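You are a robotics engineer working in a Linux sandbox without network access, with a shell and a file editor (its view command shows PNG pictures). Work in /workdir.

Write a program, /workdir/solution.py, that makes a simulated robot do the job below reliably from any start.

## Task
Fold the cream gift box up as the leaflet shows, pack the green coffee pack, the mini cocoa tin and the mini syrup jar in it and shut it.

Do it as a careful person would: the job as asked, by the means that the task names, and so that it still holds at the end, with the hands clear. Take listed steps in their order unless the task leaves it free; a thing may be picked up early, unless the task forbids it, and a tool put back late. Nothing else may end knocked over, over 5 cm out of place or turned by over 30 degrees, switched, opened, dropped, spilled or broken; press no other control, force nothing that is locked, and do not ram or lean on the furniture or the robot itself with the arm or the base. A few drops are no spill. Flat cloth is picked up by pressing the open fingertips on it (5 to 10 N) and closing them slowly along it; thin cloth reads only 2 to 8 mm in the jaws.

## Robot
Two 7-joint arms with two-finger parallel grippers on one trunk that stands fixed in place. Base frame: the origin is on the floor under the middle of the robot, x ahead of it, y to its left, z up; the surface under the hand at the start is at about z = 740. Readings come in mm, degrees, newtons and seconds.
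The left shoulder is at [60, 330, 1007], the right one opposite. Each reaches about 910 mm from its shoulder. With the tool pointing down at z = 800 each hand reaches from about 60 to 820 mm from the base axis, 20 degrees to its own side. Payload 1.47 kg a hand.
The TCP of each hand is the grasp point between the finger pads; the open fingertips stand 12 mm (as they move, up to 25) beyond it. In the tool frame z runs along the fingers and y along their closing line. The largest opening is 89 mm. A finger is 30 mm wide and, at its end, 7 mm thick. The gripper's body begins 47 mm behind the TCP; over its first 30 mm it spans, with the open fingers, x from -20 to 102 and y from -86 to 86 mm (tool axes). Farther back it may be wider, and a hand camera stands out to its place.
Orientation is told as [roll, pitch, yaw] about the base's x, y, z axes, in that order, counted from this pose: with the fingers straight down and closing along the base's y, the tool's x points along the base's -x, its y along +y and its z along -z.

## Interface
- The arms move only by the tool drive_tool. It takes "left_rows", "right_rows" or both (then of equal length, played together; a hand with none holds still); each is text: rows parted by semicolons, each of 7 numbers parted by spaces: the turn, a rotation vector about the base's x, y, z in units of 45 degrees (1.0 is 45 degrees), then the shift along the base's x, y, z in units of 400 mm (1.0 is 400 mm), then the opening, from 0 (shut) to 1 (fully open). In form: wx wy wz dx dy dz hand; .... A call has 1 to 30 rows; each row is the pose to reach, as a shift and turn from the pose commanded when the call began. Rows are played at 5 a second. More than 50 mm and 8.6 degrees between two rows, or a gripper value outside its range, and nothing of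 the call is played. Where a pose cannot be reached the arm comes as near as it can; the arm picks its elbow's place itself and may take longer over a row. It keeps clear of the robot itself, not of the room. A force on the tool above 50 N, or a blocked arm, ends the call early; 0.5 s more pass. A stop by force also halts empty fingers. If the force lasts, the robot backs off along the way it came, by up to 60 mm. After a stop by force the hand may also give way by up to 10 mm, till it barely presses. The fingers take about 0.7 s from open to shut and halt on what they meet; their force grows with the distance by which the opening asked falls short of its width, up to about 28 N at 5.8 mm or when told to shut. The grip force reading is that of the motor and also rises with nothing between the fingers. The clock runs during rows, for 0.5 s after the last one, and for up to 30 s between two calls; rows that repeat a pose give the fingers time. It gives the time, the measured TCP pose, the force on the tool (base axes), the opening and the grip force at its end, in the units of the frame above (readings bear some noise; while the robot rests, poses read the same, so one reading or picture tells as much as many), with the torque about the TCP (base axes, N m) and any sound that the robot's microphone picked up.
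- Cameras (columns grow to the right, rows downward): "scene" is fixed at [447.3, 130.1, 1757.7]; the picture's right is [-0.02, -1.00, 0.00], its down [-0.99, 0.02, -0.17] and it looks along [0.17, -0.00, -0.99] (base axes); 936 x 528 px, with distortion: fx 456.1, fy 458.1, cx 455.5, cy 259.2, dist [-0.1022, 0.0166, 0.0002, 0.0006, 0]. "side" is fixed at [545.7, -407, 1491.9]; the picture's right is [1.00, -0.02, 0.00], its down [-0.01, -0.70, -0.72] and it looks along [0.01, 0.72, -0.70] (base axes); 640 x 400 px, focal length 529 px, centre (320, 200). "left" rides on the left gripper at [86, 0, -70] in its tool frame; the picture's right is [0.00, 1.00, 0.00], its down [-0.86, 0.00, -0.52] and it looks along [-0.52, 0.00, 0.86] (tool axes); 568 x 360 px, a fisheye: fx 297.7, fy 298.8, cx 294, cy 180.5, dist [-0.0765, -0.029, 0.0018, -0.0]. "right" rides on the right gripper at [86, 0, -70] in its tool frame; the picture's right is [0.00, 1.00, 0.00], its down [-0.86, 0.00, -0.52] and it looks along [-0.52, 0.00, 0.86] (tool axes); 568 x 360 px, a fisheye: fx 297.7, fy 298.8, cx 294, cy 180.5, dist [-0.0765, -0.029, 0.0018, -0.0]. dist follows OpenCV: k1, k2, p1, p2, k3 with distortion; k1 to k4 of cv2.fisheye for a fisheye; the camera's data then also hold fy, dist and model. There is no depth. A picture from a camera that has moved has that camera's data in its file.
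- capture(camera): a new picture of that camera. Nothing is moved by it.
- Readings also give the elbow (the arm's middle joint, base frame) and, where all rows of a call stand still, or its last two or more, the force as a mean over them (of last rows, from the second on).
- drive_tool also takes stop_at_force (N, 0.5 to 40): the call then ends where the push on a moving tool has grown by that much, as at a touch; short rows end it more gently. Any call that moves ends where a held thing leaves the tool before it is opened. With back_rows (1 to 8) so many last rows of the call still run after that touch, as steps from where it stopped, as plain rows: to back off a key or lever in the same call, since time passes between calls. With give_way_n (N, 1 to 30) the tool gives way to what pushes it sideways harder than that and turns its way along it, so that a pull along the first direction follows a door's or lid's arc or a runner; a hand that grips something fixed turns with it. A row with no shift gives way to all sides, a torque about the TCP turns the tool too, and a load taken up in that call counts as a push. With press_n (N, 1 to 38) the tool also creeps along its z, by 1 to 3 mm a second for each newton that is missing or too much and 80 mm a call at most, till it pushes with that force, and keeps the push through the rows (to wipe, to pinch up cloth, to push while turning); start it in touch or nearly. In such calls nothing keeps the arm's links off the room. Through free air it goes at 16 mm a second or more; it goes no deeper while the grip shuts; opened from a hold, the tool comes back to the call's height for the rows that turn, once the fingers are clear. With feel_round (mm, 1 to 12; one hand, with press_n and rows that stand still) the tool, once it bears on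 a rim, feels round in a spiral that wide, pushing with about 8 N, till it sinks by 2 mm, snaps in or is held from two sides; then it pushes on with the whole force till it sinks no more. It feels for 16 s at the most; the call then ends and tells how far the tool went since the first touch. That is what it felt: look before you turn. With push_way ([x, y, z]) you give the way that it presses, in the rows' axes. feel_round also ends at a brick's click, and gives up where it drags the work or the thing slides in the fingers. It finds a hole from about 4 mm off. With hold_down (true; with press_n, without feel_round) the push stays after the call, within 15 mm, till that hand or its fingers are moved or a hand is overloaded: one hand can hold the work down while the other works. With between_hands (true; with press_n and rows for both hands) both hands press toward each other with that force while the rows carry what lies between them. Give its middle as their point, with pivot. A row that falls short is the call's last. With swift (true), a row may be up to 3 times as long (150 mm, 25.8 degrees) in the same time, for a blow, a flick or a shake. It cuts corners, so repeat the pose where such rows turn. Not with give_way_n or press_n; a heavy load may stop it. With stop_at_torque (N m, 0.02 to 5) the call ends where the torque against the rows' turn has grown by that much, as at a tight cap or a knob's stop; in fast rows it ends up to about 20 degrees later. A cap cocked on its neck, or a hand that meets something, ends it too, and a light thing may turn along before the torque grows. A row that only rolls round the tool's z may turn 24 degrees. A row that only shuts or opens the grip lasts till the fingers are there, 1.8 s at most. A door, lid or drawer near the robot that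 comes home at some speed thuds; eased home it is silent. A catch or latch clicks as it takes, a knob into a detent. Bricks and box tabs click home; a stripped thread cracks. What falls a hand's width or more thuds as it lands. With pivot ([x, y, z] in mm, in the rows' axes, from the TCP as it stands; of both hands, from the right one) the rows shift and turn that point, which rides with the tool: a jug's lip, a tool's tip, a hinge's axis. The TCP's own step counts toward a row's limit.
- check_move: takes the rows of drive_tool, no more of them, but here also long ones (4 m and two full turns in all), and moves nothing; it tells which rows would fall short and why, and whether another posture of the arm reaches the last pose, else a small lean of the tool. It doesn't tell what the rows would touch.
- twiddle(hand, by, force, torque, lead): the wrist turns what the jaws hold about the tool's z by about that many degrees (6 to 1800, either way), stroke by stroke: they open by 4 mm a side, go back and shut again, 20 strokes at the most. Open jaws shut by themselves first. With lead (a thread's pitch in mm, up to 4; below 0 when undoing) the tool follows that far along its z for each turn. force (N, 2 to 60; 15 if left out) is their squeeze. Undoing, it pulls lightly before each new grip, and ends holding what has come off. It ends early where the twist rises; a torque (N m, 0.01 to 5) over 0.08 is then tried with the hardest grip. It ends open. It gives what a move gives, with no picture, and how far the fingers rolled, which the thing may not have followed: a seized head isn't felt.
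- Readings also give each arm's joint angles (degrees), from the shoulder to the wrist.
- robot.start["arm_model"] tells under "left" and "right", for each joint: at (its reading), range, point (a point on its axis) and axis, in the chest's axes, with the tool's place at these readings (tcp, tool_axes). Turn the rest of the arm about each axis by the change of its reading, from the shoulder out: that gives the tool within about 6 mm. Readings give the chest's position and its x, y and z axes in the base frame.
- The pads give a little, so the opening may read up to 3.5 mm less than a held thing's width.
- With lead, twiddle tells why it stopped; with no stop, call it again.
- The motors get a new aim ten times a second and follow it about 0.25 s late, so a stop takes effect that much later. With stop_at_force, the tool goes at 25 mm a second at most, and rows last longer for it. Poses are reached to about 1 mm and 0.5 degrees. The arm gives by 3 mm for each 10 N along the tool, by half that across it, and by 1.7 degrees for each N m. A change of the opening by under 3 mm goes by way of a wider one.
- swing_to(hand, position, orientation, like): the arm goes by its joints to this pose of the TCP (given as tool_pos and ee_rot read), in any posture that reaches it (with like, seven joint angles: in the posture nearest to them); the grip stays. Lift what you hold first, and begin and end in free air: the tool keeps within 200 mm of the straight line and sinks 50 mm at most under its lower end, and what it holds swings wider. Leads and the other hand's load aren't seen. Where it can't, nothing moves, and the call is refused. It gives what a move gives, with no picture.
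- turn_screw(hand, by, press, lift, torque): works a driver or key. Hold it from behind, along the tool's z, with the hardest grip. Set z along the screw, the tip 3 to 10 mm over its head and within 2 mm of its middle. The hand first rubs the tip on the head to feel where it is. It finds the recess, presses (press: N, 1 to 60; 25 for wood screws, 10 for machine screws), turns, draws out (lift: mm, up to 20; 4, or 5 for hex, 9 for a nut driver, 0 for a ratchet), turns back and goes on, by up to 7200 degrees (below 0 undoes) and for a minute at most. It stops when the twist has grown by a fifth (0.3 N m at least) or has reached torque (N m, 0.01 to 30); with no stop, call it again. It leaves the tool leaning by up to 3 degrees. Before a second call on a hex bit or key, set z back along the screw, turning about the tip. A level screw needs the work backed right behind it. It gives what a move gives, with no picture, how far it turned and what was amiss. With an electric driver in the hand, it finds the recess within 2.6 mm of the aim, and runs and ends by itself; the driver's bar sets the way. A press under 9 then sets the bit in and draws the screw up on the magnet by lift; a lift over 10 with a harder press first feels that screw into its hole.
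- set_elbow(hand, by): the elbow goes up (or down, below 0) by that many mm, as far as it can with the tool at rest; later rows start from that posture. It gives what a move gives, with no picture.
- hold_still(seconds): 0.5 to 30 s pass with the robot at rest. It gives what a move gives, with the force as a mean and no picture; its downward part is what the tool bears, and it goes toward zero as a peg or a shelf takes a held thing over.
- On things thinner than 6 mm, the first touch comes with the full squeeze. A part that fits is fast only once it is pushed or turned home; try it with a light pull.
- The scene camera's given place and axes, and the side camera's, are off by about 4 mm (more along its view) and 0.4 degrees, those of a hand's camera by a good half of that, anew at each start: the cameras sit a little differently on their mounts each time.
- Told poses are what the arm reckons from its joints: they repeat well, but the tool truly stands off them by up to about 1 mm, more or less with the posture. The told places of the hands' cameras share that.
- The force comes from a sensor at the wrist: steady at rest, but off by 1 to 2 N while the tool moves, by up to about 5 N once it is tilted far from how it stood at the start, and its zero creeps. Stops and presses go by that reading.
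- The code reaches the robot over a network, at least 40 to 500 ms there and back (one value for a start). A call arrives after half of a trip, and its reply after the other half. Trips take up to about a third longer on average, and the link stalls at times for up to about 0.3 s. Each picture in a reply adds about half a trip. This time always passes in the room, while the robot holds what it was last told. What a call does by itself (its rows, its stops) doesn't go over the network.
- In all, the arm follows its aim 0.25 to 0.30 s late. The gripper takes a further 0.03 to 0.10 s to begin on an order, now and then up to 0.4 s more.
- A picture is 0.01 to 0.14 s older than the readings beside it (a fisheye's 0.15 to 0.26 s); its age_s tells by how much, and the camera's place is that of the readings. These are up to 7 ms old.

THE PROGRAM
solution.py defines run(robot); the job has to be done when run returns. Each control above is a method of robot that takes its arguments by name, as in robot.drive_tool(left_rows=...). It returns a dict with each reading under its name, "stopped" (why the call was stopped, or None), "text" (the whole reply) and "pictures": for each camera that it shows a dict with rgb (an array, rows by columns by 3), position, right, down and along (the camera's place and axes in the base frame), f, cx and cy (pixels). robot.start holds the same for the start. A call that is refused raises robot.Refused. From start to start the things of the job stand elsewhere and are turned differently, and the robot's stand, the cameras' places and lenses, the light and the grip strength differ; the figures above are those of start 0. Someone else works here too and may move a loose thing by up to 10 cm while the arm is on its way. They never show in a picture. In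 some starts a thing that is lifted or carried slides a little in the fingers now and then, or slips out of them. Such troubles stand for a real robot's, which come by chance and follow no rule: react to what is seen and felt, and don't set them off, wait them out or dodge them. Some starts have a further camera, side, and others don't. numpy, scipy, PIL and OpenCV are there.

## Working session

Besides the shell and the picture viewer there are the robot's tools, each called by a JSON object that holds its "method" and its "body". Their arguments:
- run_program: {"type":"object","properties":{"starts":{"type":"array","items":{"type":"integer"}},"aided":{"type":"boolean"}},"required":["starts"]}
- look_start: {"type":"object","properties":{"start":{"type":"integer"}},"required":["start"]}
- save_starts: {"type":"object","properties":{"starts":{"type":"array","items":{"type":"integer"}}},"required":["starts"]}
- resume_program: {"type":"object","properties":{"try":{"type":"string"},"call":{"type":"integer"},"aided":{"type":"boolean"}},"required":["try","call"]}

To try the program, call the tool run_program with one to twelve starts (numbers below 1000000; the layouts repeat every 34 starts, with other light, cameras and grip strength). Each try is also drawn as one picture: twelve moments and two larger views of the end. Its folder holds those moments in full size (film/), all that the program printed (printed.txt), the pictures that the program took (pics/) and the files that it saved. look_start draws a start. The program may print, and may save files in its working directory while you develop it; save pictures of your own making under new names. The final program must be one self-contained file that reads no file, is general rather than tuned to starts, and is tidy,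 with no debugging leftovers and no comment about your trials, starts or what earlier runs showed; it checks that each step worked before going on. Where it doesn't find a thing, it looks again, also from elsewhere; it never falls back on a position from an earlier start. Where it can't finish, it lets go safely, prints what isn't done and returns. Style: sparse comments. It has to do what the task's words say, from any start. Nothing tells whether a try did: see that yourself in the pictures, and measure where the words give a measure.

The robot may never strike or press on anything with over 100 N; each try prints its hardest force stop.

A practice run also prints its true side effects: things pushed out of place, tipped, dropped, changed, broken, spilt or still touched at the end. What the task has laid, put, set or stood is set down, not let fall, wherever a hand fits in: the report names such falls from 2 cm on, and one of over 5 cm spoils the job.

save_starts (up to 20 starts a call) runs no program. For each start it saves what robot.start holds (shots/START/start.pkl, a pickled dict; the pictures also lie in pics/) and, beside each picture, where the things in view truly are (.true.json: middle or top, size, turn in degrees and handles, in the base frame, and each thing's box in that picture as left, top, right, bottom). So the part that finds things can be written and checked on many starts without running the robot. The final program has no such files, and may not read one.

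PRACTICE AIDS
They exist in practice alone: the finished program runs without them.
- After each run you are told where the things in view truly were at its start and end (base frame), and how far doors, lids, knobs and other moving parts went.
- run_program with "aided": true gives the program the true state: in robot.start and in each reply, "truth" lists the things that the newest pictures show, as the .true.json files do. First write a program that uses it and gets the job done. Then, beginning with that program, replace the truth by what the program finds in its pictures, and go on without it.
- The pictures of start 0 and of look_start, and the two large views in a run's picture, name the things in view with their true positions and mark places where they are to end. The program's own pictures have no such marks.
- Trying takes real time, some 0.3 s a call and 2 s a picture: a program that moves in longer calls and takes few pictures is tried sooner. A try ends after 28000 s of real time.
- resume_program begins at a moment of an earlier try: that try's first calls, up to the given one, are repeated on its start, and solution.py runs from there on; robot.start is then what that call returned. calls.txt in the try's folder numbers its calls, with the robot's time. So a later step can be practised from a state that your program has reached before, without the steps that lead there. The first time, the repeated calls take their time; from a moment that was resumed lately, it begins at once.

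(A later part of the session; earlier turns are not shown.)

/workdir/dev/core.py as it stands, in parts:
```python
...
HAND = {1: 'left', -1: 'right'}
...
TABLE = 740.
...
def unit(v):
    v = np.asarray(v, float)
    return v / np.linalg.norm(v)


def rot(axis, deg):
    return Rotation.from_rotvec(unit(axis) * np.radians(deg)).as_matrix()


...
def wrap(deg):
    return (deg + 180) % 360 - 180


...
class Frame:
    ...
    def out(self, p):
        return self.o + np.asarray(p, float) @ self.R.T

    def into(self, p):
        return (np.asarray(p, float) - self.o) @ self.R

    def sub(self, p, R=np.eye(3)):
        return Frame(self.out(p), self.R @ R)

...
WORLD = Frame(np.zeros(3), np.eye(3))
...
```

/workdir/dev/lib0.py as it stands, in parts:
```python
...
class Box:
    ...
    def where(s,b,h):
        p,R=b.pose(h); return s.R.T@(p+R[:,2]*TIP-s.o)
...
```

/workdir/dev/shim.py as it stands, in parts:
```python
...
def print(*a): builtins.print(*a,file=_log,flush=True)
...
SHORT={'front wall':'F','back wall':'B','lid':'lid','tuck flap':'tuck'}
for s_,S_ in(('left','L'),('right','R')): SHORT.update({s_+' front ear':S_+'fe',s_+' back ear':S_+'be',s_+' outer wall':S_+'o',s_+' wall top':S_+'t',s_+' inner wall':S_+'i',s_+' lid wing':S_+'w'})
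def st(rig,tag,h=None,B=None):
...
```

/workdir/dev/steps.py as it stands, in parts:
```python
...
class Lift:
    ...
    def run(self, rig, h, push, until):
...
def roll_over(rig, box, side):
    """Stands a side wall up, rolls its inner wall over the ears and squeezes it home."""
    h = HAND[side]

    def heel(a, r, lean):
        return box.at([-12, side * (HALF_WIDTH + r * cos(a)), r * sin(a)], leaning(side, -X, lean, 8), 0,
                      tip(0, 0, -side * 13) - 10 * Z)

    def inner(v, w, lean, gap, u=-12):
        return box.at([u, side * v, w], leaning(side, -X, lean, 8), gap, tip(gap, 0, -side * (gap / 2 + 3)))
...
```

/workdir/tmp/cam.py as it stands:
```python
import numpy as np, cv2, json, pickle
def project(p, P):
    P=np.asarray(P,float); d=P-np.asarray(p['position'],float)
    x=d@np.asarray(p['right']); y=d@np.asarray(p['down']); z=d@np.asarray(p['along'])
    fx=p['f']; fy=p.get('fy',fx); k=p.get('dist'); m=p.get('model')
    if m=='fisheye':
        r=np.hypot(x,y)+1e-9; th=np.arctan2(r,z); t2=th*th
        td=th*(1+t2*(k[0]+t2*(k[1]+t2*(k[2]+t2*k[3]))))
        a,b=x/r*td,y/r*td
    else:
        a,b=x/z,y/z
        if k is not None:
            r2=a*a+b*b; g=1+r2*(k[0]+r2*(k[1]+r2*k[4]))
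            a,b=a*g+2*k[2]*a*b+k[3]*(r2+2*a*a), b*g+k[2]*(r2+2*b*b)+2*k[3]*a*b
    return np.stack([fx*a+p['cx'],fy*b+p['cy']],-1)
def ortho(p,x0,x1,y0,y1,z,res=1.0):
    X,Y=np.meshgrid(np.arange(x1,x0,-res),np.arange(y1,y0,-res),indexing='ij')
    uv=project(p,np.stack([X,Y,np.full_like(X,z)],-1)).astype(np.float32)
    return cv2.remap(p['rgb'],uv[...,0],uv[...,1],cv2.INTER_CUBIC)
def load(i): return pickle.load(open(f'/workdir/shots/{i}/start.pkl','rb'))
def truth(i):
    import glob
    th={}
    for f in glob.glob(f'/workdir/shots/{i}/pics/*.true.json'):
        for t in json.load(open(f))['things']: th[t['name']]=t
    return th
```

View /workdir/tmp/a.png

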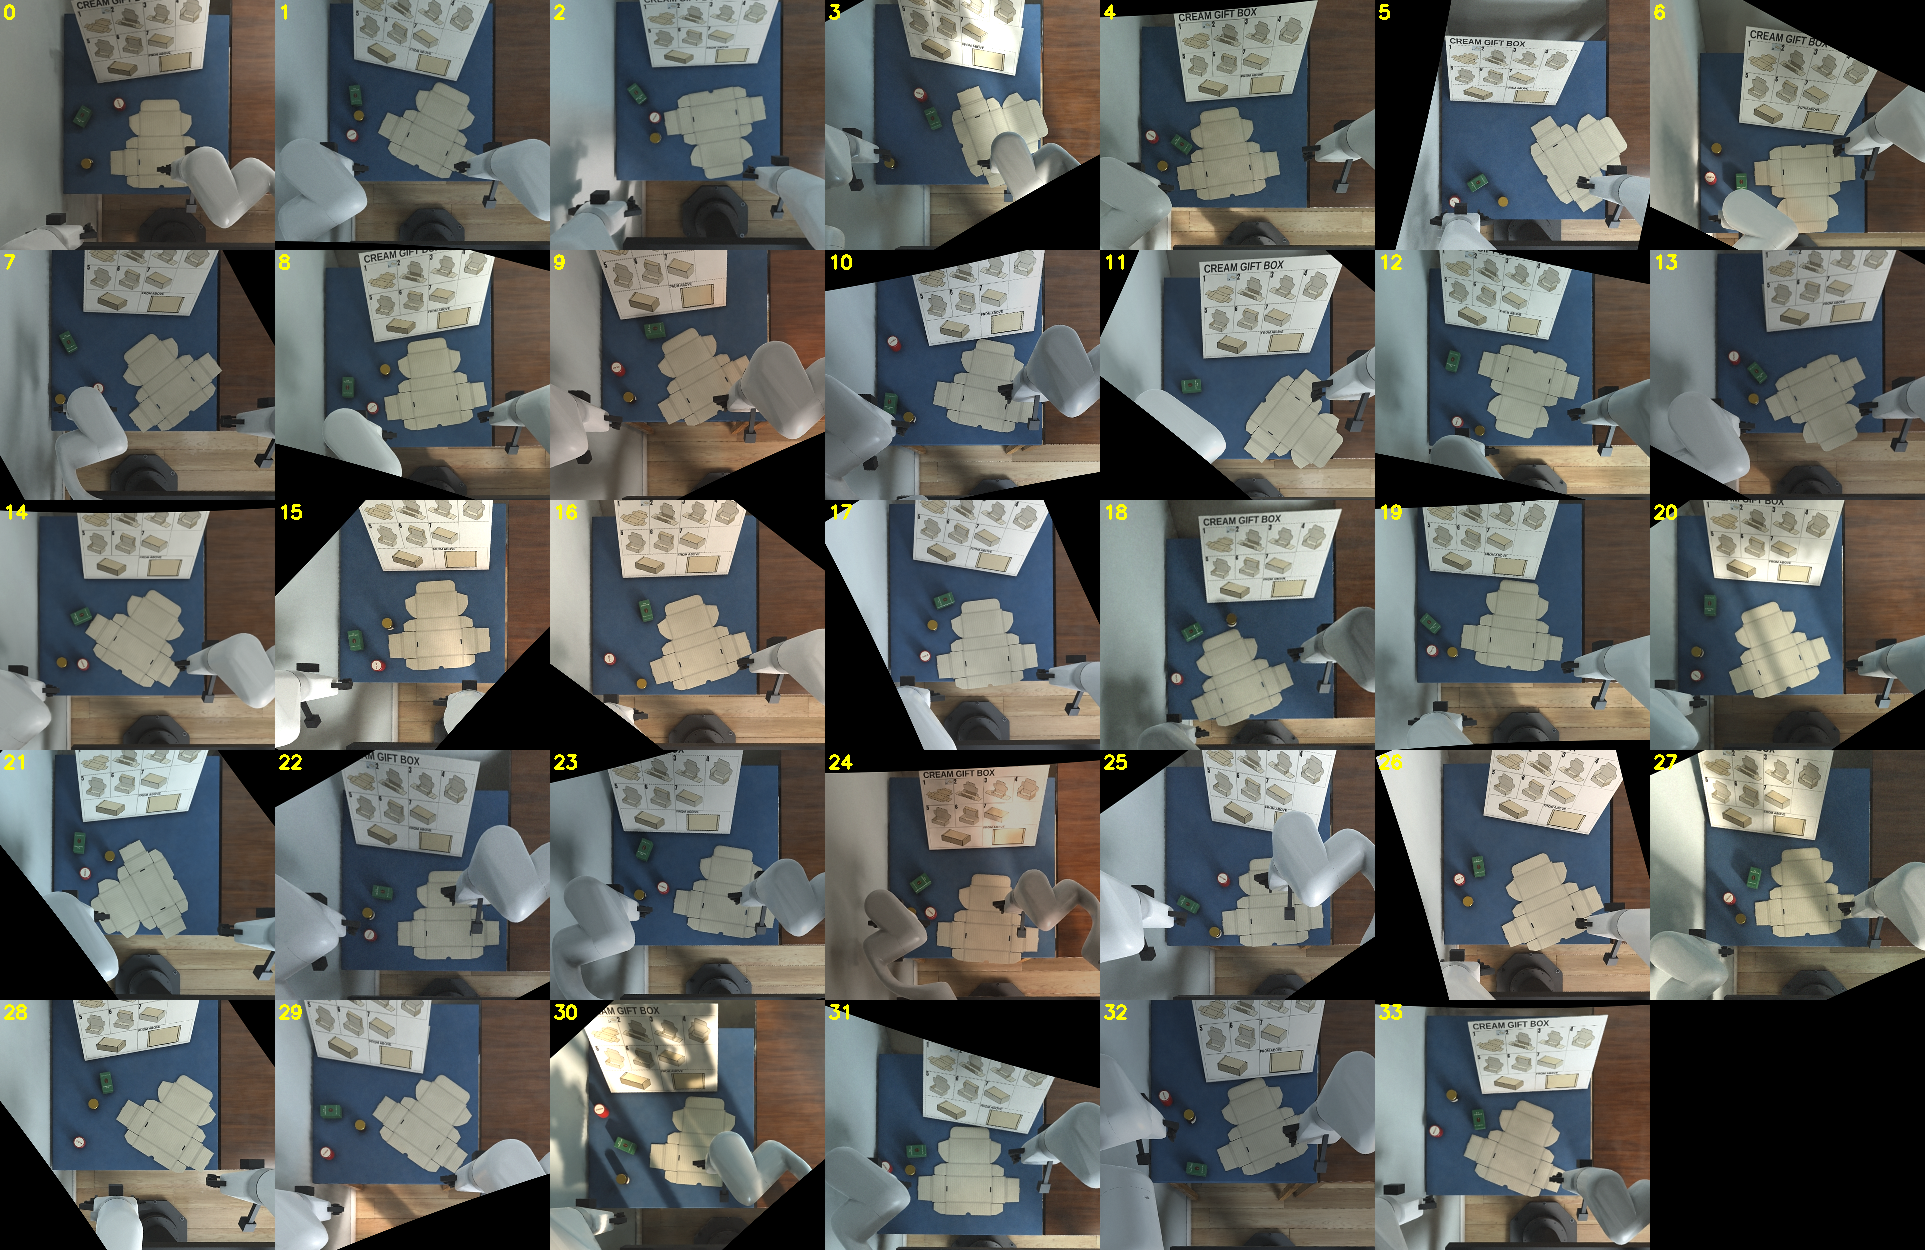

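```bash
cd /workdir
cd tmp; python3 - <<'E'
from cam import *
np.set_printoptions(precision=2,suppress=True,linewidth=200)
def col(p,P):
    uv=project(p,P).astype(np.float32)[None]; return np.median(cv2.remap(p['rgb'],uv[...,0],uv[...,1],cv2.INTER_LINEAR)[0],0)
f=lambda c:(lambda L:np.array([(L[0]+L[1])/2-L[2],L[0]-L[1],L[1]]))(np.log(c+6.))
g=np.array([[a,b,0] for a in(-8,0,8) for b in(-8,0,8)])
for i in (0,2,3,9,15,24,26,30,32):
    s=load(i); p=s['pictures']['scene']; t=truth(i); b=np.array(t['cream gift box']['centre'])
    o=ortho(p,350,800,-50,450,740,4.).reshape(-1,3).astype(float); y=f(o.T)[0]; ref=np.median(o[y<np.percentile(y,35)],0)
    print(i,s['chest position'],b[2],list(s['pictures']),p['position'].round(),'table',f(ref),*['%s %s'%(k.split()[1],f(col(p,np.array(t[k]['centre'])+[0,0,t[k]['size'][2]/2]+g))-f(ref)) for k in('cream gift box','green coffee pack','mini cocoa tin','mini syrup jar') if k in t])
for i in range(34):
    s=load(i); print(i,np.round(s['left_tool_pos']),np.round(s['left_ee_rot']),np.round(s['left_joint angles']),np.round(s['right_tool_pos']),np.round(s['right_ee_rot']),np.round(s['right_joint angles'])) if i%4==1 else 0
E
```

```text
0 [-0.0, 0.1, 1007.0] 741.0 ['scene', 'right', 'left', 'side'] [ 447.  130. 1758.] table [-0.28 -0.21  4.22] gift [0.47 0.26 0.86] coffee [ 0.39 -0.04  0.06] cocoa [0.43 0.28 0.87] syrup [0.98 0.4  0.21]
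2 [-0.1, 0.1, 1007.1] 741.0 ['scene', 'right', 'left', 'side'] [ 641.  219. 1723.] table [-0.42 -0.34  4.5 ] gift [0.49 0.29 0.79] coffee [ 0.42 -0.07  0.12] cocoa [0.47 0.3  0.84] syrup [1.18 0.46 0.2 ]
3 [-0.0, -0.0, 1006.9] 741.0 ['scene', 'right', 'left', 'side'] [ 359.   22. 1805.] table [-0.36 -0.26  4.04] gift [0.49 0.25 1.04] coffee [ 0.38 -0.08  0.03] cocoa [0.5  0.3  0.68] syrup [0.84 0.34 0.08]
9 [0.0, 0.1, 1007.0] 741.0 ['scene', 'right', 'left', 'side'] [ 311.  148. 1660.] table [-0.28 -0.2   4.37] gift [0.49 0.28 0.71] coffee [ 0.4  -0.01  0.03] cocoa [0.44 0.26 0.87] syrup [1.14 0.44 0.19]
15 [-0.1, 0.1, 1007.0] 741.0 ['scene', 'right', 'left', 'side'] [ 457.  -46. 1702.] table [-0.32 -0.23  4.2 ] gift [0.51 0.32 0.9 ] coffee [ 0.44 -0.01  0.09] cocoa [0.47 0.29 0.91] syrup [1.17 0.42 0.36]
24 [-0.2, -0.1, 1007.0] 741.0 ['scene', 'right', 'left', 'side'] [ 210.  184. 2091.] table [-0.23 -0.15  4.36] gift [0.52 0.32 0.89] coffee [ 0.43 -0.13  0.1 ] cocoa [0.43 0.25 0.91] syrup [0.39 0.21 0.83]
26 [-0.1, 0.0, 1006.9] 741.0 ['scene', 'right', 'left', 'side'] [ 485.  354. 1716.] table [-0.35 -0.26  4.43] gift [0.52 0.31 0.73] coffee [ 0.44 -0.   -0.01] cocoa [0.55 0.42 0.52] syrup [1.22 0.48 0.3 ]
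30 [-0.1, -0.2, 1006.9] 741.0 ['scene', 'right', 'left', 'side'] [ 370.   94. 1752.] table [-0.27 -0.23  4.45] gift [0.39 0.22 0.19] coffee [ 0.51  0.01 -0.02] cocoa [0.52 0.39 0.85] syrup [ 0.98  0.4  -0.11]
32 [-0.0, 0.0, 1007.0] 741.0 ['scene', 'right', 'left', 'side'] [ 208.  173. 1735.] table [-0.47 -0.33  4.41] gift [0.51 0.29 0.74] coffee [ 0.47 -0.13  0.12] cocoa [0.5  0.35 0.72] syrup [1.18 0.44 0.29]
1 [ 452.  433. 1081.] [0. 0. 0.] [-74. -23.  48. 112.  17.  84. 150.] [ 461.   43. 1025.] [ 0.  0. -0.] [  36.   14.    7.   90.   -2.   76. -136.]
5 [ 359.  394. 1018.] [0. 0. 0.] [-66. -47.  39. 138.  28.  83. 139.] [ 462.    1. 1038.] [ 0. -0.  0.] [  29.    8.   12.   95.   -2.   76. -139.]
9 [ 414.  423. 1032.] [0. 0. 0.] [-33. -23.  15. 128.   6.  74. 160.] [ 462.   32. 1029.] [ 0. -0.  0.] [  36.   12.    6.   92.   -2.   76. -137.]
13 [ 416.  407. 1082.] [ 0.  0. -0.] [-36. -24.  18. 120.   7.  83. 160.] [ 462.  -10. 1072.] [-0.  0.  0.] [  27.    7.   12.   91.   -2.   82. -140.]
17 [ 414.  388. 1079.] [0. 0. 0.] [-54. -29.  34. 121.  16.  85. 155.] [460. -49. 987.] [0. 0. 0.] [  28.    3.    7.  110.   -0.   67. -145.]
21 [ 495.  429. 1082.] [0. 0. 0.] [-75. -12.  56. 105.  10.  82. 159.] [ 463.   -5. 1066.] [0. 0. 0.] [  28.    8.   12.   92.   -2.   81. -140.]
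25 [ 409.  343. 1078.] [0. 0. 0.] [-33. -28.  23. 123.  11.  84. 167.] [ 506.   14. 1053.] [-0.  0. -0.] [  25.   18.   16.   81.   -5.   82. -139.]
29 [ 317.  452. 1030.] [0. 0. 0.] [-47. -41.  16. 140.  10.  80. 144.] [ 389.   41. 1081.] [0. 0. 0.] [  44.    4.    4.   94.   -0.   82. -131.]
33 [ 404.  457. 1081.] [ 0.  0. -0.] [-42. -23.  18. 120.   6.  82. 153.] [ 462.    1. 1008.] [-0. -0.  0.] [  27.    9.   14.  100.   -2.   72. -139.]
```

```bash
cd /workdir; cat > dev/eyes.py <<'E'


# The blank, in the frame of its base: x toward the lid, y to the left. Hinges lie at half the card's thickness.
CARD, HALF_DEPTH, HALF_WIDTH, HEIGHT = 2.6, 51.4, 93.2, 51.1
EAR_HINGE, LID, WING_HINGE = 90., 99.7, 82.


def mirrored(half):
    return half + [(x, -y) for x, y in half[::-1]]


def panels():
    """Name, parent, hinge point, hinge axis and outline of each panel of the flat blank."""
    top = HALF_DEPTH + HEIGHT
    yield 'base', None, (0, 0), X, mirrored([(-52, 93.2), (52, 93.2)])
    yield 'front', 'base', (-HALF_DEPTH, 0), Y, mirrored([(-91, 0), (-94, 8), (-102, 11), (-102, 91), (-51, 91)])
    yield 'back', 'base', (HALF_DEPTH, 0), -Y, mirrored([(51, 90), (top, 90)])
    yield 'lid', 'back', (top, 0), -Y, mirrored([(top, 82), (top + LID, 82)])
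    yield 'tuck', 'lid', (top + LID, 0), -Y, mirrored([(202, 77), (227, 77), (237, 74.3), (244.3, 67), (247, 57)])
    for side, hand in HAND.items():
        for name, parent, hinge, outline in (
                ('front ear', 'front', EAR_HINGE, [(-54, 90), (-54, 138), (-85, 138), (-99, 114), (-100, 90)]),
                ('back ear', 'back', EAR_HINGE, [(54, 90), (54, 138), (85, 138), (99, 114), (100, 90)]),
                ('wall', 'base', HALF_WIDTH, [(-52.5, 93), (-52.5, 144.3), (52.5, 144.3), (52.5, 93)]),
                ('rim', hand + ' wall', 144.3, [(-52, 144), (-49, 151.1), (49, 151.1), (52, 144)]),
                ('inner wall', hand + ' rim', 151.1, [(-49, 151), (-46, 201.5), (46, 201.5), (49, 151)]),
                ('wing', 'lid', WING_HINGE, [(106, 82), (110, 95), (120, 105), (150, 124), (181, 124), (196, 82)])):
            yield hand + ' ' + name, parent, (0, side * hinge), side * X, [(x, side * y) for x, y in outline]


def card_shape(angles=None, unsure=()):
    """The faces of the box with its creases at these angles, each with whether its place can be trusted."""
    placed, faces = {None: WORLD}, []
    for name, parent, hinge, axis, outline in panels():
        kind, hinge = name.removeprefix('left ').removeprefix('right '), np.array([*hinge, CARD / 2])
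        turn = rot(axis, (angles or {}).get(kind, 0))
        placed[name] = placed[parent].sub(hinge - turn @ hinge, turn)
        faces += [(placed[name].out([(x, y, z) for x, y in outline]), kind not in unsure) for z in (0, CARD)]
    return faces


def prism(outline, height):
    low, high = (np.array([(x, y, z) for x, y in outline], float) for z in (0, height))
    sides = [np.array([low[k - 1], low[k], high[k], high[k - 1]]) for k in range(len(low))]
    return [(face, True) for face in [low, high] + sides]


def ring(face, step):
    """Points along the edges of a face, and the way each edge runs."""
    points, ways = [], []
    for a, b in zip(face, np.roll(face, -1, 0)):
        n = int(np.linalg.norm(b - a) / step) + 1
        points += [a + (b - a) * (k + .5) / n for k in range(n)]
        ways += [unit(b - a)] * n
    return np.array(points), np.array(ways)


def yellowness(rgb):
    """Low on the blue table and higher on everything that lies on it, in light and shade alike."""
    level = np.log(rgb + 6)
    return (level[..., 0] + level[..., 1]) / 2 - level[..., 2]


class View:
    """A picture. The mount is the camera's error: a shift (mm) and a turn (degrees) in its own axes."""

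    def __init__(self, picture, mount):
        self.data, self.mount = picture, mount
        self.rgb = picture['rgb'].astype(np.float32)
        self.told = Frame(picture['position'], np.stack([picture[k] for k in ('right', 'down', 'along')], 1))

    def pixels(self, points):
        camera = self.told.sub(self.mount[:3], Rotation.from_rotvec(np.radians(self.mount[3:])).as_matrix())
        x, y, z = np.moveaxis(camera.into(points), -1, 0)
        k = self.data.get('dist', np.zeros(5))
        off = np.hypot(x, y) + 1e-9
        if self.data.get('model') == 'fisheye':
            r = np.minimum(np.arctan2(off, z), 1.3)
            gain = r * np.polyval([*k[3::-1], 1], r * r) / off
            x, y = x * gain, y * gain
        else:
            z = np.maximum(z, off / 1.7)
            x, y, r2 = x / z, y / z, (off / z) ** 2
            gain = np.polyval([k[4], k[1], k[0], 1], r2)
            x, y = (x * gain + 2 * k[2] * x * y + k[3] * (r2 + 2 * x * x), y * gain + 2 * k[3] * x * y + k[2] * (r2 + 2 * y * y))
        f = self.data['f']
        return np.stack([f * x + self.data['cx'], self.data.get('fy', f) * y + self.data['cy']], -1)

    def read(self, pixels, image=None):
        """The values at a two-dimensional array of pixels; NaN outside the picture."""
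        image = self.rgb if image is None else image
        return cv2.remap(image, pixels.astype(np.float32), None, cv2.INTER_LINEAR, borderValue=(np.nan,) * 4)

    def cover(self, faces, frame):
        mask = np.zeros(self.rgb.shape[:2], np.uint8)
        for face, _ in faces:
            corners = np.concatenate([np.linspace(a, b, 5)[:-1] for a, b in zip(face, np.roll(face, -1, 0))])
            cv2.fillPoly(mask, [(self.pixels(frame.out(corners)) * 16).astype(np.int32)], 1, shift=4)
        return mask.astype(np.float32)

    def contour(self, faces, frame):
        """The points of the trusted faces that lie on the silhouette, their pixels and the outward normals there."""
        points, ways = (np.concatenate(k) for k in zip(*[ring(face, 6) for face, sure in faces if sure]))
        at = self.pixels(frame.out(points))
        way = self.pixels(frame.out(points + ways)) - at
        normal = way[:, ::-1] * [1, -1] / (np.linalg.norm(way, axis=1, keepdims=True) + 1e-9)
        covered = self.read(at[:, None] + normal[:, None] * np.array([-3, -1.2, 1.2, 3])[:, None], self.cover(faces, frame))
        behind, ahead = covered[:, :2].mean(1), covered[:, 2:].mean(1)
        keep = np.abs(behind - ahead) > .85
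        return points[keep], at[keep], (normal * np.sign(behind - ahead)[:, None])[keep]

    def edges(self, faces, frame, reach):
        """Where the silhouette's points truly meet the table, within reach (mm); and how many were looked for."""
        points, at, normal = self.contour(faces, frame)
        if not len(points):
            return points, at, normal, 0
        n = int(reach * self.data['f'] / np.linalg.norm(self.told.o - frame.o)) + 2
        steps = np.arange(-n - 4, n + 5)
        rgb = self.read(at[:, None] + normal[:, None] * steps[:, None])
        yellow = ndimage.uniform_filter1d(np.nan_to_num(yellowness(rgb), nan=9), 3)
        inside, outside = yellow[:, 1:-7], yellow[:, 7:-1]
        table = np.percentile(outside.min(1), 25)
        fall = np.where((outside < table + .25) & (inside < 3), np.minimum(inside - outside, .5), 0)
        linear = np.nan_to_num(rgb[..., :2].mean(-1) - np.exp(table) * rgb[..., 2])
        slope = np.maximum(linear[:, 3:-5] - linear[:, 5:-3], 0) * (fall > .22)
        best = np.argmax(fall * (1 + slope / (slope.max(1, keepdims=True) + 1)) - .1 * np.abs(steps[4:-4]) / n, 1)
        weight = slope ** 2 * (np.abs(np.arange(2 * n + 1) - best[:, None]) <= 2)
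        found = weight.sum(1) > 0
        shift = weight @ steps[4:-4] / (weight.sum(1) + 1e-9)
        return points[found], (at + normal * shift[:, None])[found], normal[found], len(points)


def fit(views, faces, frame, reach=12., calibrate=False):
    """Lays a shape's silhouette on the pictures. Gives its frame and the share of the silhouette that was met."""
    mounts = list({id(view.mount): view.mount for view in views}.values()) if calibrate else []
    doubt = np.tile([3, 3, 3, .3, .3, .3], len(mounts))
    for far in (reach, reach / 2, 3, 2):
        seen = [view.edges(faces, frame, far) for view in views]

        def misses(x):
            for mount, value in zip(mounts, x[3:].reshape(-1, 6)):
                mount[:] = value
            pose = Frame.flat(*x[:3])
            return np.concatenate([((view.pixels(pose.out(points)) - at) * normal).sum(1)
                                   for view, (points, at, normal, _) in zip(views, seen)])

        def cost(x):
            e = misses(x) / (.5 + far / 6)
            return np.r_[np.sign(e) * np.sqrt(np.log1p(e * e)), (x[:3] - start[:3]) / 4, 2 * x[3:] / doubt]

        start = np.concatenate([frame.o[:2], [frame.yaw], *mounts])
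        x = optimize.least_squares(cost, start, max_nfev=15).x
        frame, e = Frame.flat(*x[:3]), misses(x)
    return frame, (np.abs(e) < 1.5).sum() / max(sum(k[3] for k in seen), 1)


class Chart:
    """A picture redrawn on a level plane: rows run along x, columns along y."""
    CELL = 3.
    CORNER = np.array([120., -420.])
    POINTS = CORNER + CELL * np.moveaxis(np.mgrid[:380, :380], 0, -1)

    def __init__(self, view, height=0.):
        self.view = view
        self.pixels = view.pixels(np.dstack([self.POINTS, np.full(self.POINTS.shape[:2], TABLE + height)]))
        self.rgb = view.read(self.pixels, cv2.GaussianBlur(view.rgb, (0, 0), .7))
        yellow = yellowness(self.rgb)
        middle = yellow[110:280, 130:330]
        self.table = np.nanmedian(middle[middle < np.nanpercentile(middle, 30)])
        self.yellow = yellow - self.table
        self.blue = self.yellow < .17

    def search(self, faces, near, yaws, allowed):
        """The frame at which a shape's silhouette best parts something from the table."""
        image = np.nan_to_num(np.clip(self.yellow - .25, -.2, .2)).astype(np.float32)
        cell, best = np.round((near - self.CORNER) / self.CELL).astype(int), (-np.inf, None)
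        half = int(max(np.abs(face).max() for face, _ in faces) * 1.25 / self.CELL) + 6
        patch = np.dstack([self.POINTS[tuple(cell)] + self.CELL * np.moveaxis(np.mgrid[-half:half + 1, -half:half + 1], 0, -1),
                           np.full((2 * half + 1,) * 2, TABLE)])
        padded, pixels = np.pad(image, half), self.view.pixels(patch)
        for yaw in yaws:
            mask = np.nan_to_num(self.view.read(pixels, self.view.cover(faces, Frame.flat(*self.POINTS[tuple(cell)], yaw))))
            score = cv2.matchTemplate(padded, mask - cv2.GaussianBlur(mask, (0, 0), 4), cv2.TM_CCORR) * allowed
            if score.max() > best[0]:
                best = score.max(), Frame.flat(*self.POINTS[np.unravel_index(score.argmax(), score.shape)], yaw)
        return best[1]
E
cat > mk.sh <<'E'
#!/bin/bash
cd /workdir; cat > tmp/run.new; [ -s tmp/run.new ] && cp tmp/run.new tmp/run.txt; cat dev/core.py dev/eyes.py dev/steps.py dev/shim.py tmp/run.txt > solution.py; python3 -m py_compile solution.py
E
./mk.sh </dev/null; cd tmp; cat > t.py <<'E'
from sim import *
from cam import load,truth
import time
flat=card_shape()
for i in range(34):
    s=load(i); t=truth(i)['cream gift box']; t0=time.time()
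    v=View(s['pictures']['scene'],np.zeros(6)); c=Chart(v)
    f=c.search(flat,np.array([550,100]),range(0,360,5),np.ones((380,380)))
    t1=time.time(); g,share=fit([v],flat,f)
    print(i,'%.2f'%c.table,(f.o-t['centre'])[:2],round(wrap(f.yaw-t['yaw']-90)),(g.o-t['centre'])[:2],round(wrap(g.yaw-t['yaw']-90),1),'%.2f'%share,'%.1f %.1f'%(t1-t0,time.time()-t1))
E
python3 t.py
```

```text
0 -0.27 [4. 8.] -1 [4.4 7.5] 0.1 0.80 0.8 0.1
1 -0.42 [ 3. -2.] 1 [ 4.9 -1.4] 0.4 0.91 0.8 0.1
2 -0.44 [8. 0.] 0 [ 7.4 -0.5] -0.5 0.99 0.8 0.1
3 -0.37 [-4. 11.] 0 [-3.9 10.2] -0.3 0.64 0.9 0.1
4 -0.37 [ 2. -6.] 1 [ 2.5 -4.3] 0.0 0.99 0.8 0.1
5 -0.42 [4. 0.] -2 [ 1.9 -2.4] 0.1 0.71 0.9 0.1
6 -0.31 [ 1. 13.] 2 [ 0.9 10.3] 0.2 0.76 0.8 0.1
7 -0.38 [9. 4.] 2 [7.7 3.5] 0.2 0.91 0.8 0.1
8 -0.33 [-6.  4.] 1 [-5.2  5.8] -0.1 0.99 0.8 0.1
9 -0.29 [2. 1.] 1 [-0.2  1.1] 0.3 0.66 0.9 0.1
10 -0.45 [5. 3.] 1 [3.1 3. ] -0.2 0.74 0.9 0.1
11 -0.39 [-1.  4.] -2 [-1.6  3.7] 0.1 0.60 0.8 0.1
12 -0.42 [-2.  1.] 0 [-2.4 -0.4] -0.3 0.87 0.8 0.1
13 -0.38 [ 3. -9.] 0 [ 2.  -8.3] 0.3 0.77 0.8 0.1
14 -0.36 [2. 9.] -2 [-0.1  5.3] 0.1 0.95 0.8 0.1
15 -0.31 [0. 1.] 1 [0.4 2.2] -0.2 0.97 0.9 0.1
16 -0.29 [ 2. -7.] 2 [ 2.2 -5.4] 0.0 0.94 0.9 0.1
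17 -0.42 [5. 8.] -1 [4.3 3.4] 0.9 0.67 0.9 0.1
18 -0.37 [ 5. -7.] -1 [  6.  -10.4] 0.9 0.82 0.9 0.1
19 -0.41 [ 2. -4.] -2 [ 0.6 -6.6] 0.5 0.99 0.9 0.1
20 -0.37 [3. 1.] 0 [ 2.6 -0.3] 0.5 0.91 0.8 0.1
21 -0.46 [-4. -1.] 2 [-7.1 -3.4] -0.1 0.82 0.8 0.1
22 -0.39 [-2. -3.] -1 [-1.1 -4.6] -0.4 0.86 0.8 0.1
23 -0.45 [1. 8.] -1 [0.4 7.7] 0.1 0.77 0.8 0.1
24 -0.23 [3. 2.] -1 [2.4 1.3] 0.6 0.62 0.9 0.1
25 -0.40 [ 2. -2.] 1 [ 0.9 -1.3] 0.3 0.63 0.9 0.1
26 -0.34 [  6. -19.] 2 [  5.6 -15. ] 0.4 0.66 0.9 0.1
27 -0.28 [-3. -8.] 0 [-4.4 -7. ] -0.3 0.93 0.8 0.1
28 -0.42 [ 2. -2.] 2 [2.5 0.5] -0.1 0.86 0.8 0.1
29 -0.41 [-3.  8.] 0 [-2.1  8.4] -0.6 0.95 0.8 0.1
30 -0.25 [0. 8.] -1 [0.2 7.1] -0.4 0.70 0.8 0.1
31 -0.42 [-9.  2.] 1 [-7.3  2.3] -0.2 0.94 0.8 0.1
32 -0.46 [4. 8.] -3 [5.  4.3] -0.6 0.74 0.8 0.1
33 -0.39 [0. 6.] 1 [-0.2  7.7] -0.6 0.90 0.9 0.1/workdir/solution.py:28: RuntimeWarning: invalid value encountered in divide
  return v / np.linalg.norm(v)
```

```bash
cd /workdir; sed -i 's/(-91, 0), (-94, 8)/(-91, 3), (-94, 8)/' dev/eyes.py; ./mk.sh </dev/null; cd tmp; cat > t.py <<'E'
from sim import *
from cam import load,truth
ims=[]
for i in range(34):
    s=load(i); c=Chart(View(s['pictures']['scene'],np.zeros(6)))
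    y=np.nan_to_num(c.yellow,nan=1); im=cv2.applyColorMap(np.clip((y+.1)*300,0,255).astype(np.uint8),cv2.COLORMAP_JET)
    im[c.blue]//=3
    im=cv2.resize(im[::-1,::-1],(270,270),interpolation=cv2.INTER_AREA); cv2.putText(im,str(i),(3,18),0,.6,(255,255,255),2); ims.append(im)
ims+=[ims[0]*0]
cv2.imwrite('/workdir/tmp/a.png',np.vstack([np.hstack(ims[k:k+7]) for k in range(0,35,7)]))
E
python3 t.py
```

```text
(no output)
```

View /workdir/tmp/a.png

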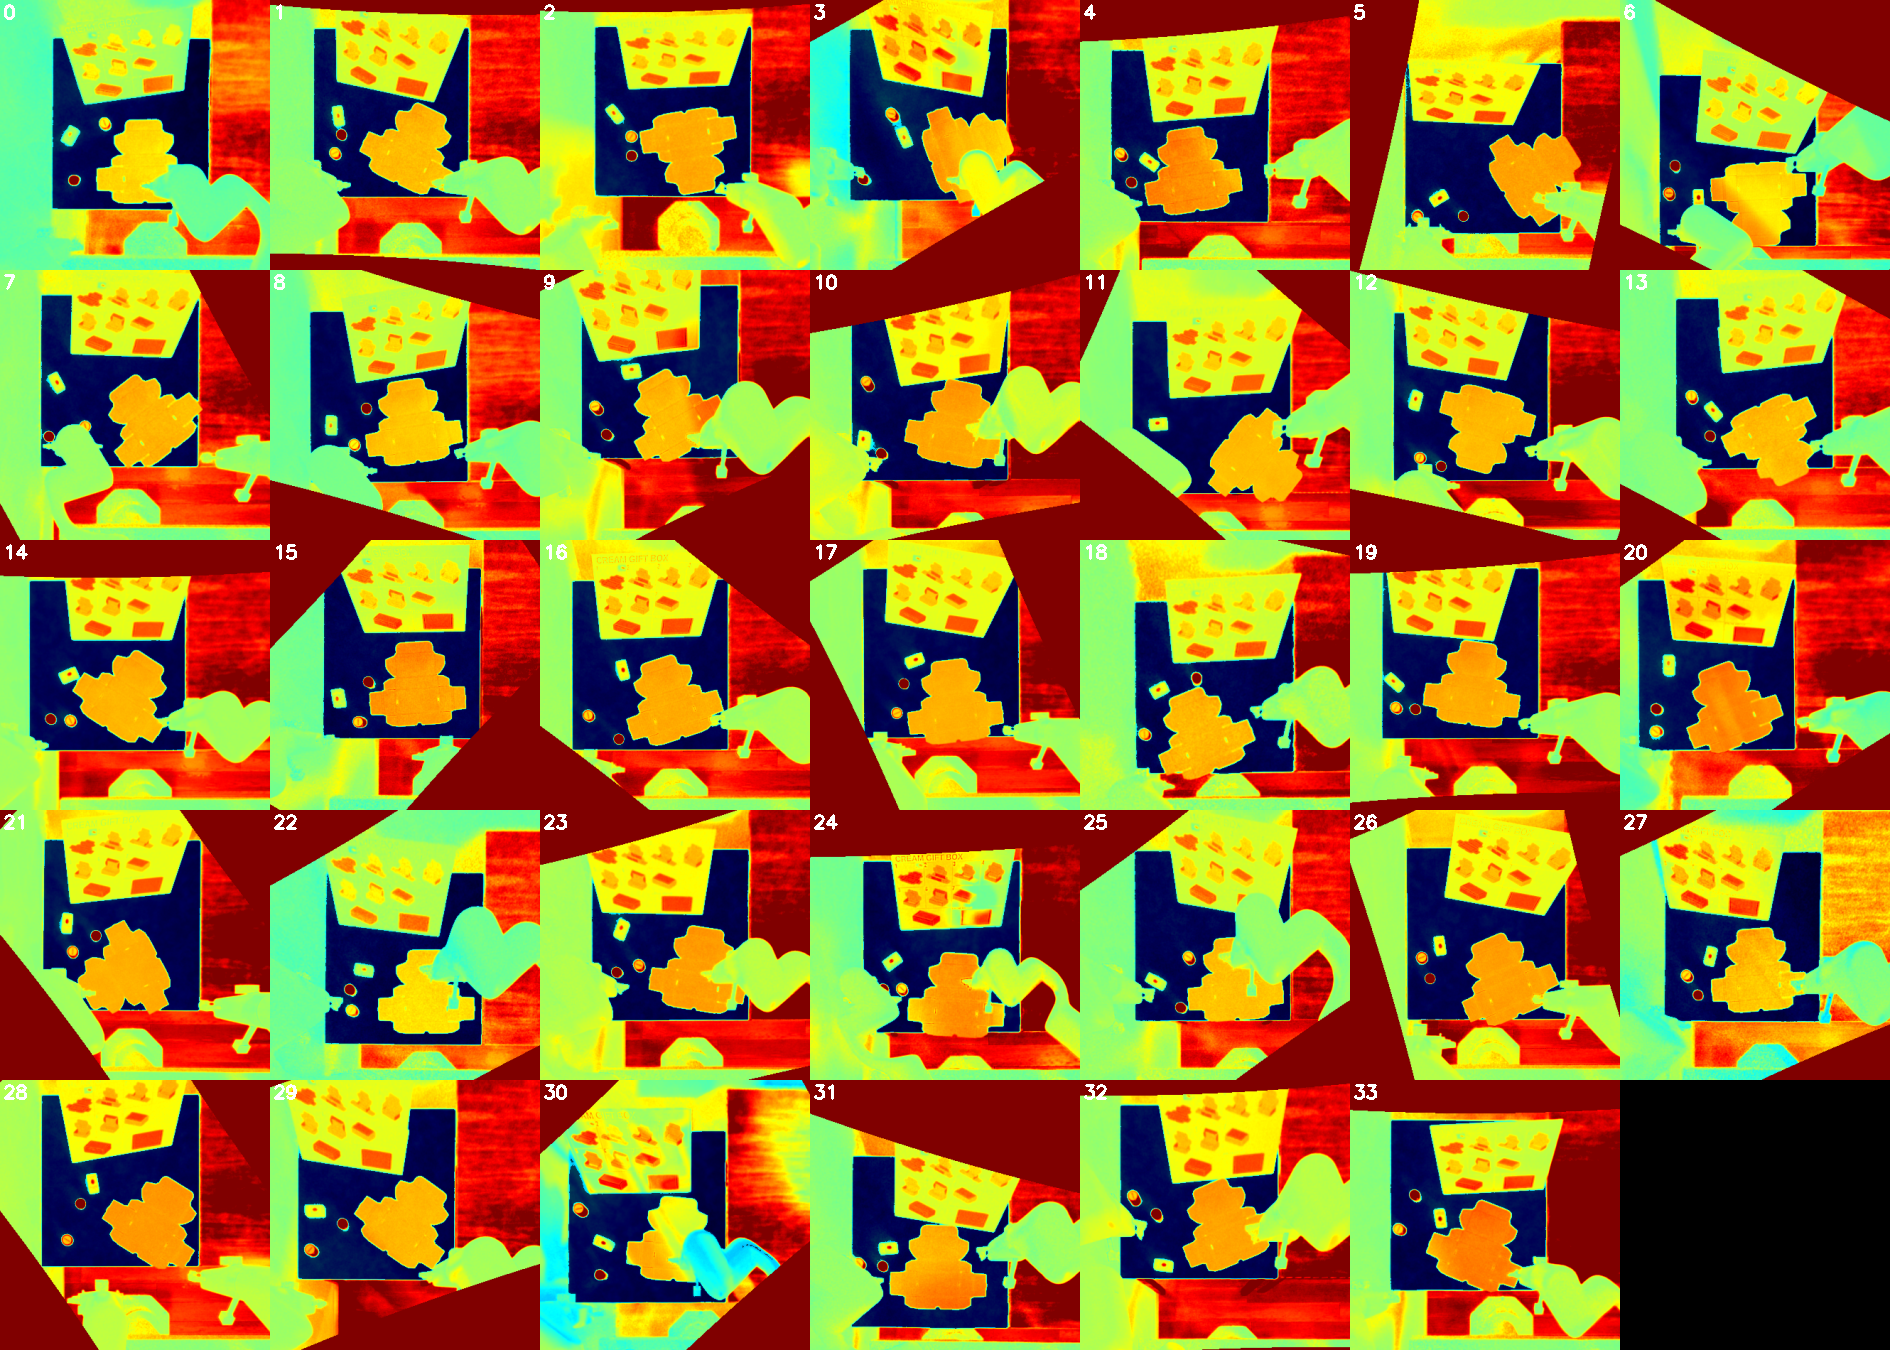

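```bash
cd /workdir/tmp; cat > t.py <<'E'
from sim import *
from cam import load,truth,ortho
rows=[]
for k in('green coffee pack','mini cocoa tin','mini syrup jar'):
  r=[[],[],[]]
  for i in (0,1,2,4,8,9,13,15,18,20,26,27,30,32,33):
    s=load(i); t=truth(i)[k]; p=s['pictures']['scene']; c=Chart(View(p,np.zeros(6))); x,y,_=t['centre']
    L=np.log(c.rgb+6); rg0=np.median((L[...,0]-L[...,1])[c.blue])
    o=ortho(p,x-60,x+60,y-60,y+60,770,1.)[:120,:120].astype(np.float32); L=np.log(o+6)
    r[0].append(np.clip(o*1.3,0,255).astype(np.uint8)[...,::-1])
    r[1].append(cv2.applyColorMap(np.clip((yellowness(o)-c.table)*200,0,255).astype(np.uint8),cv2.COLORMAP_JET))
    r[2].append(cv2.applyColorMap(np.clip((L[...,0]-L[...,1]-rg0+.25)*200,0,255).astype(np.uint8),cv2.COLORMAP_JET))
  rows+=[np.hstack(a) for a in r]
cv2.imwrite('/workdir/tmp/a.png',np.vstack(rows))
E
python3 t.py
```

```text
(no output)
```

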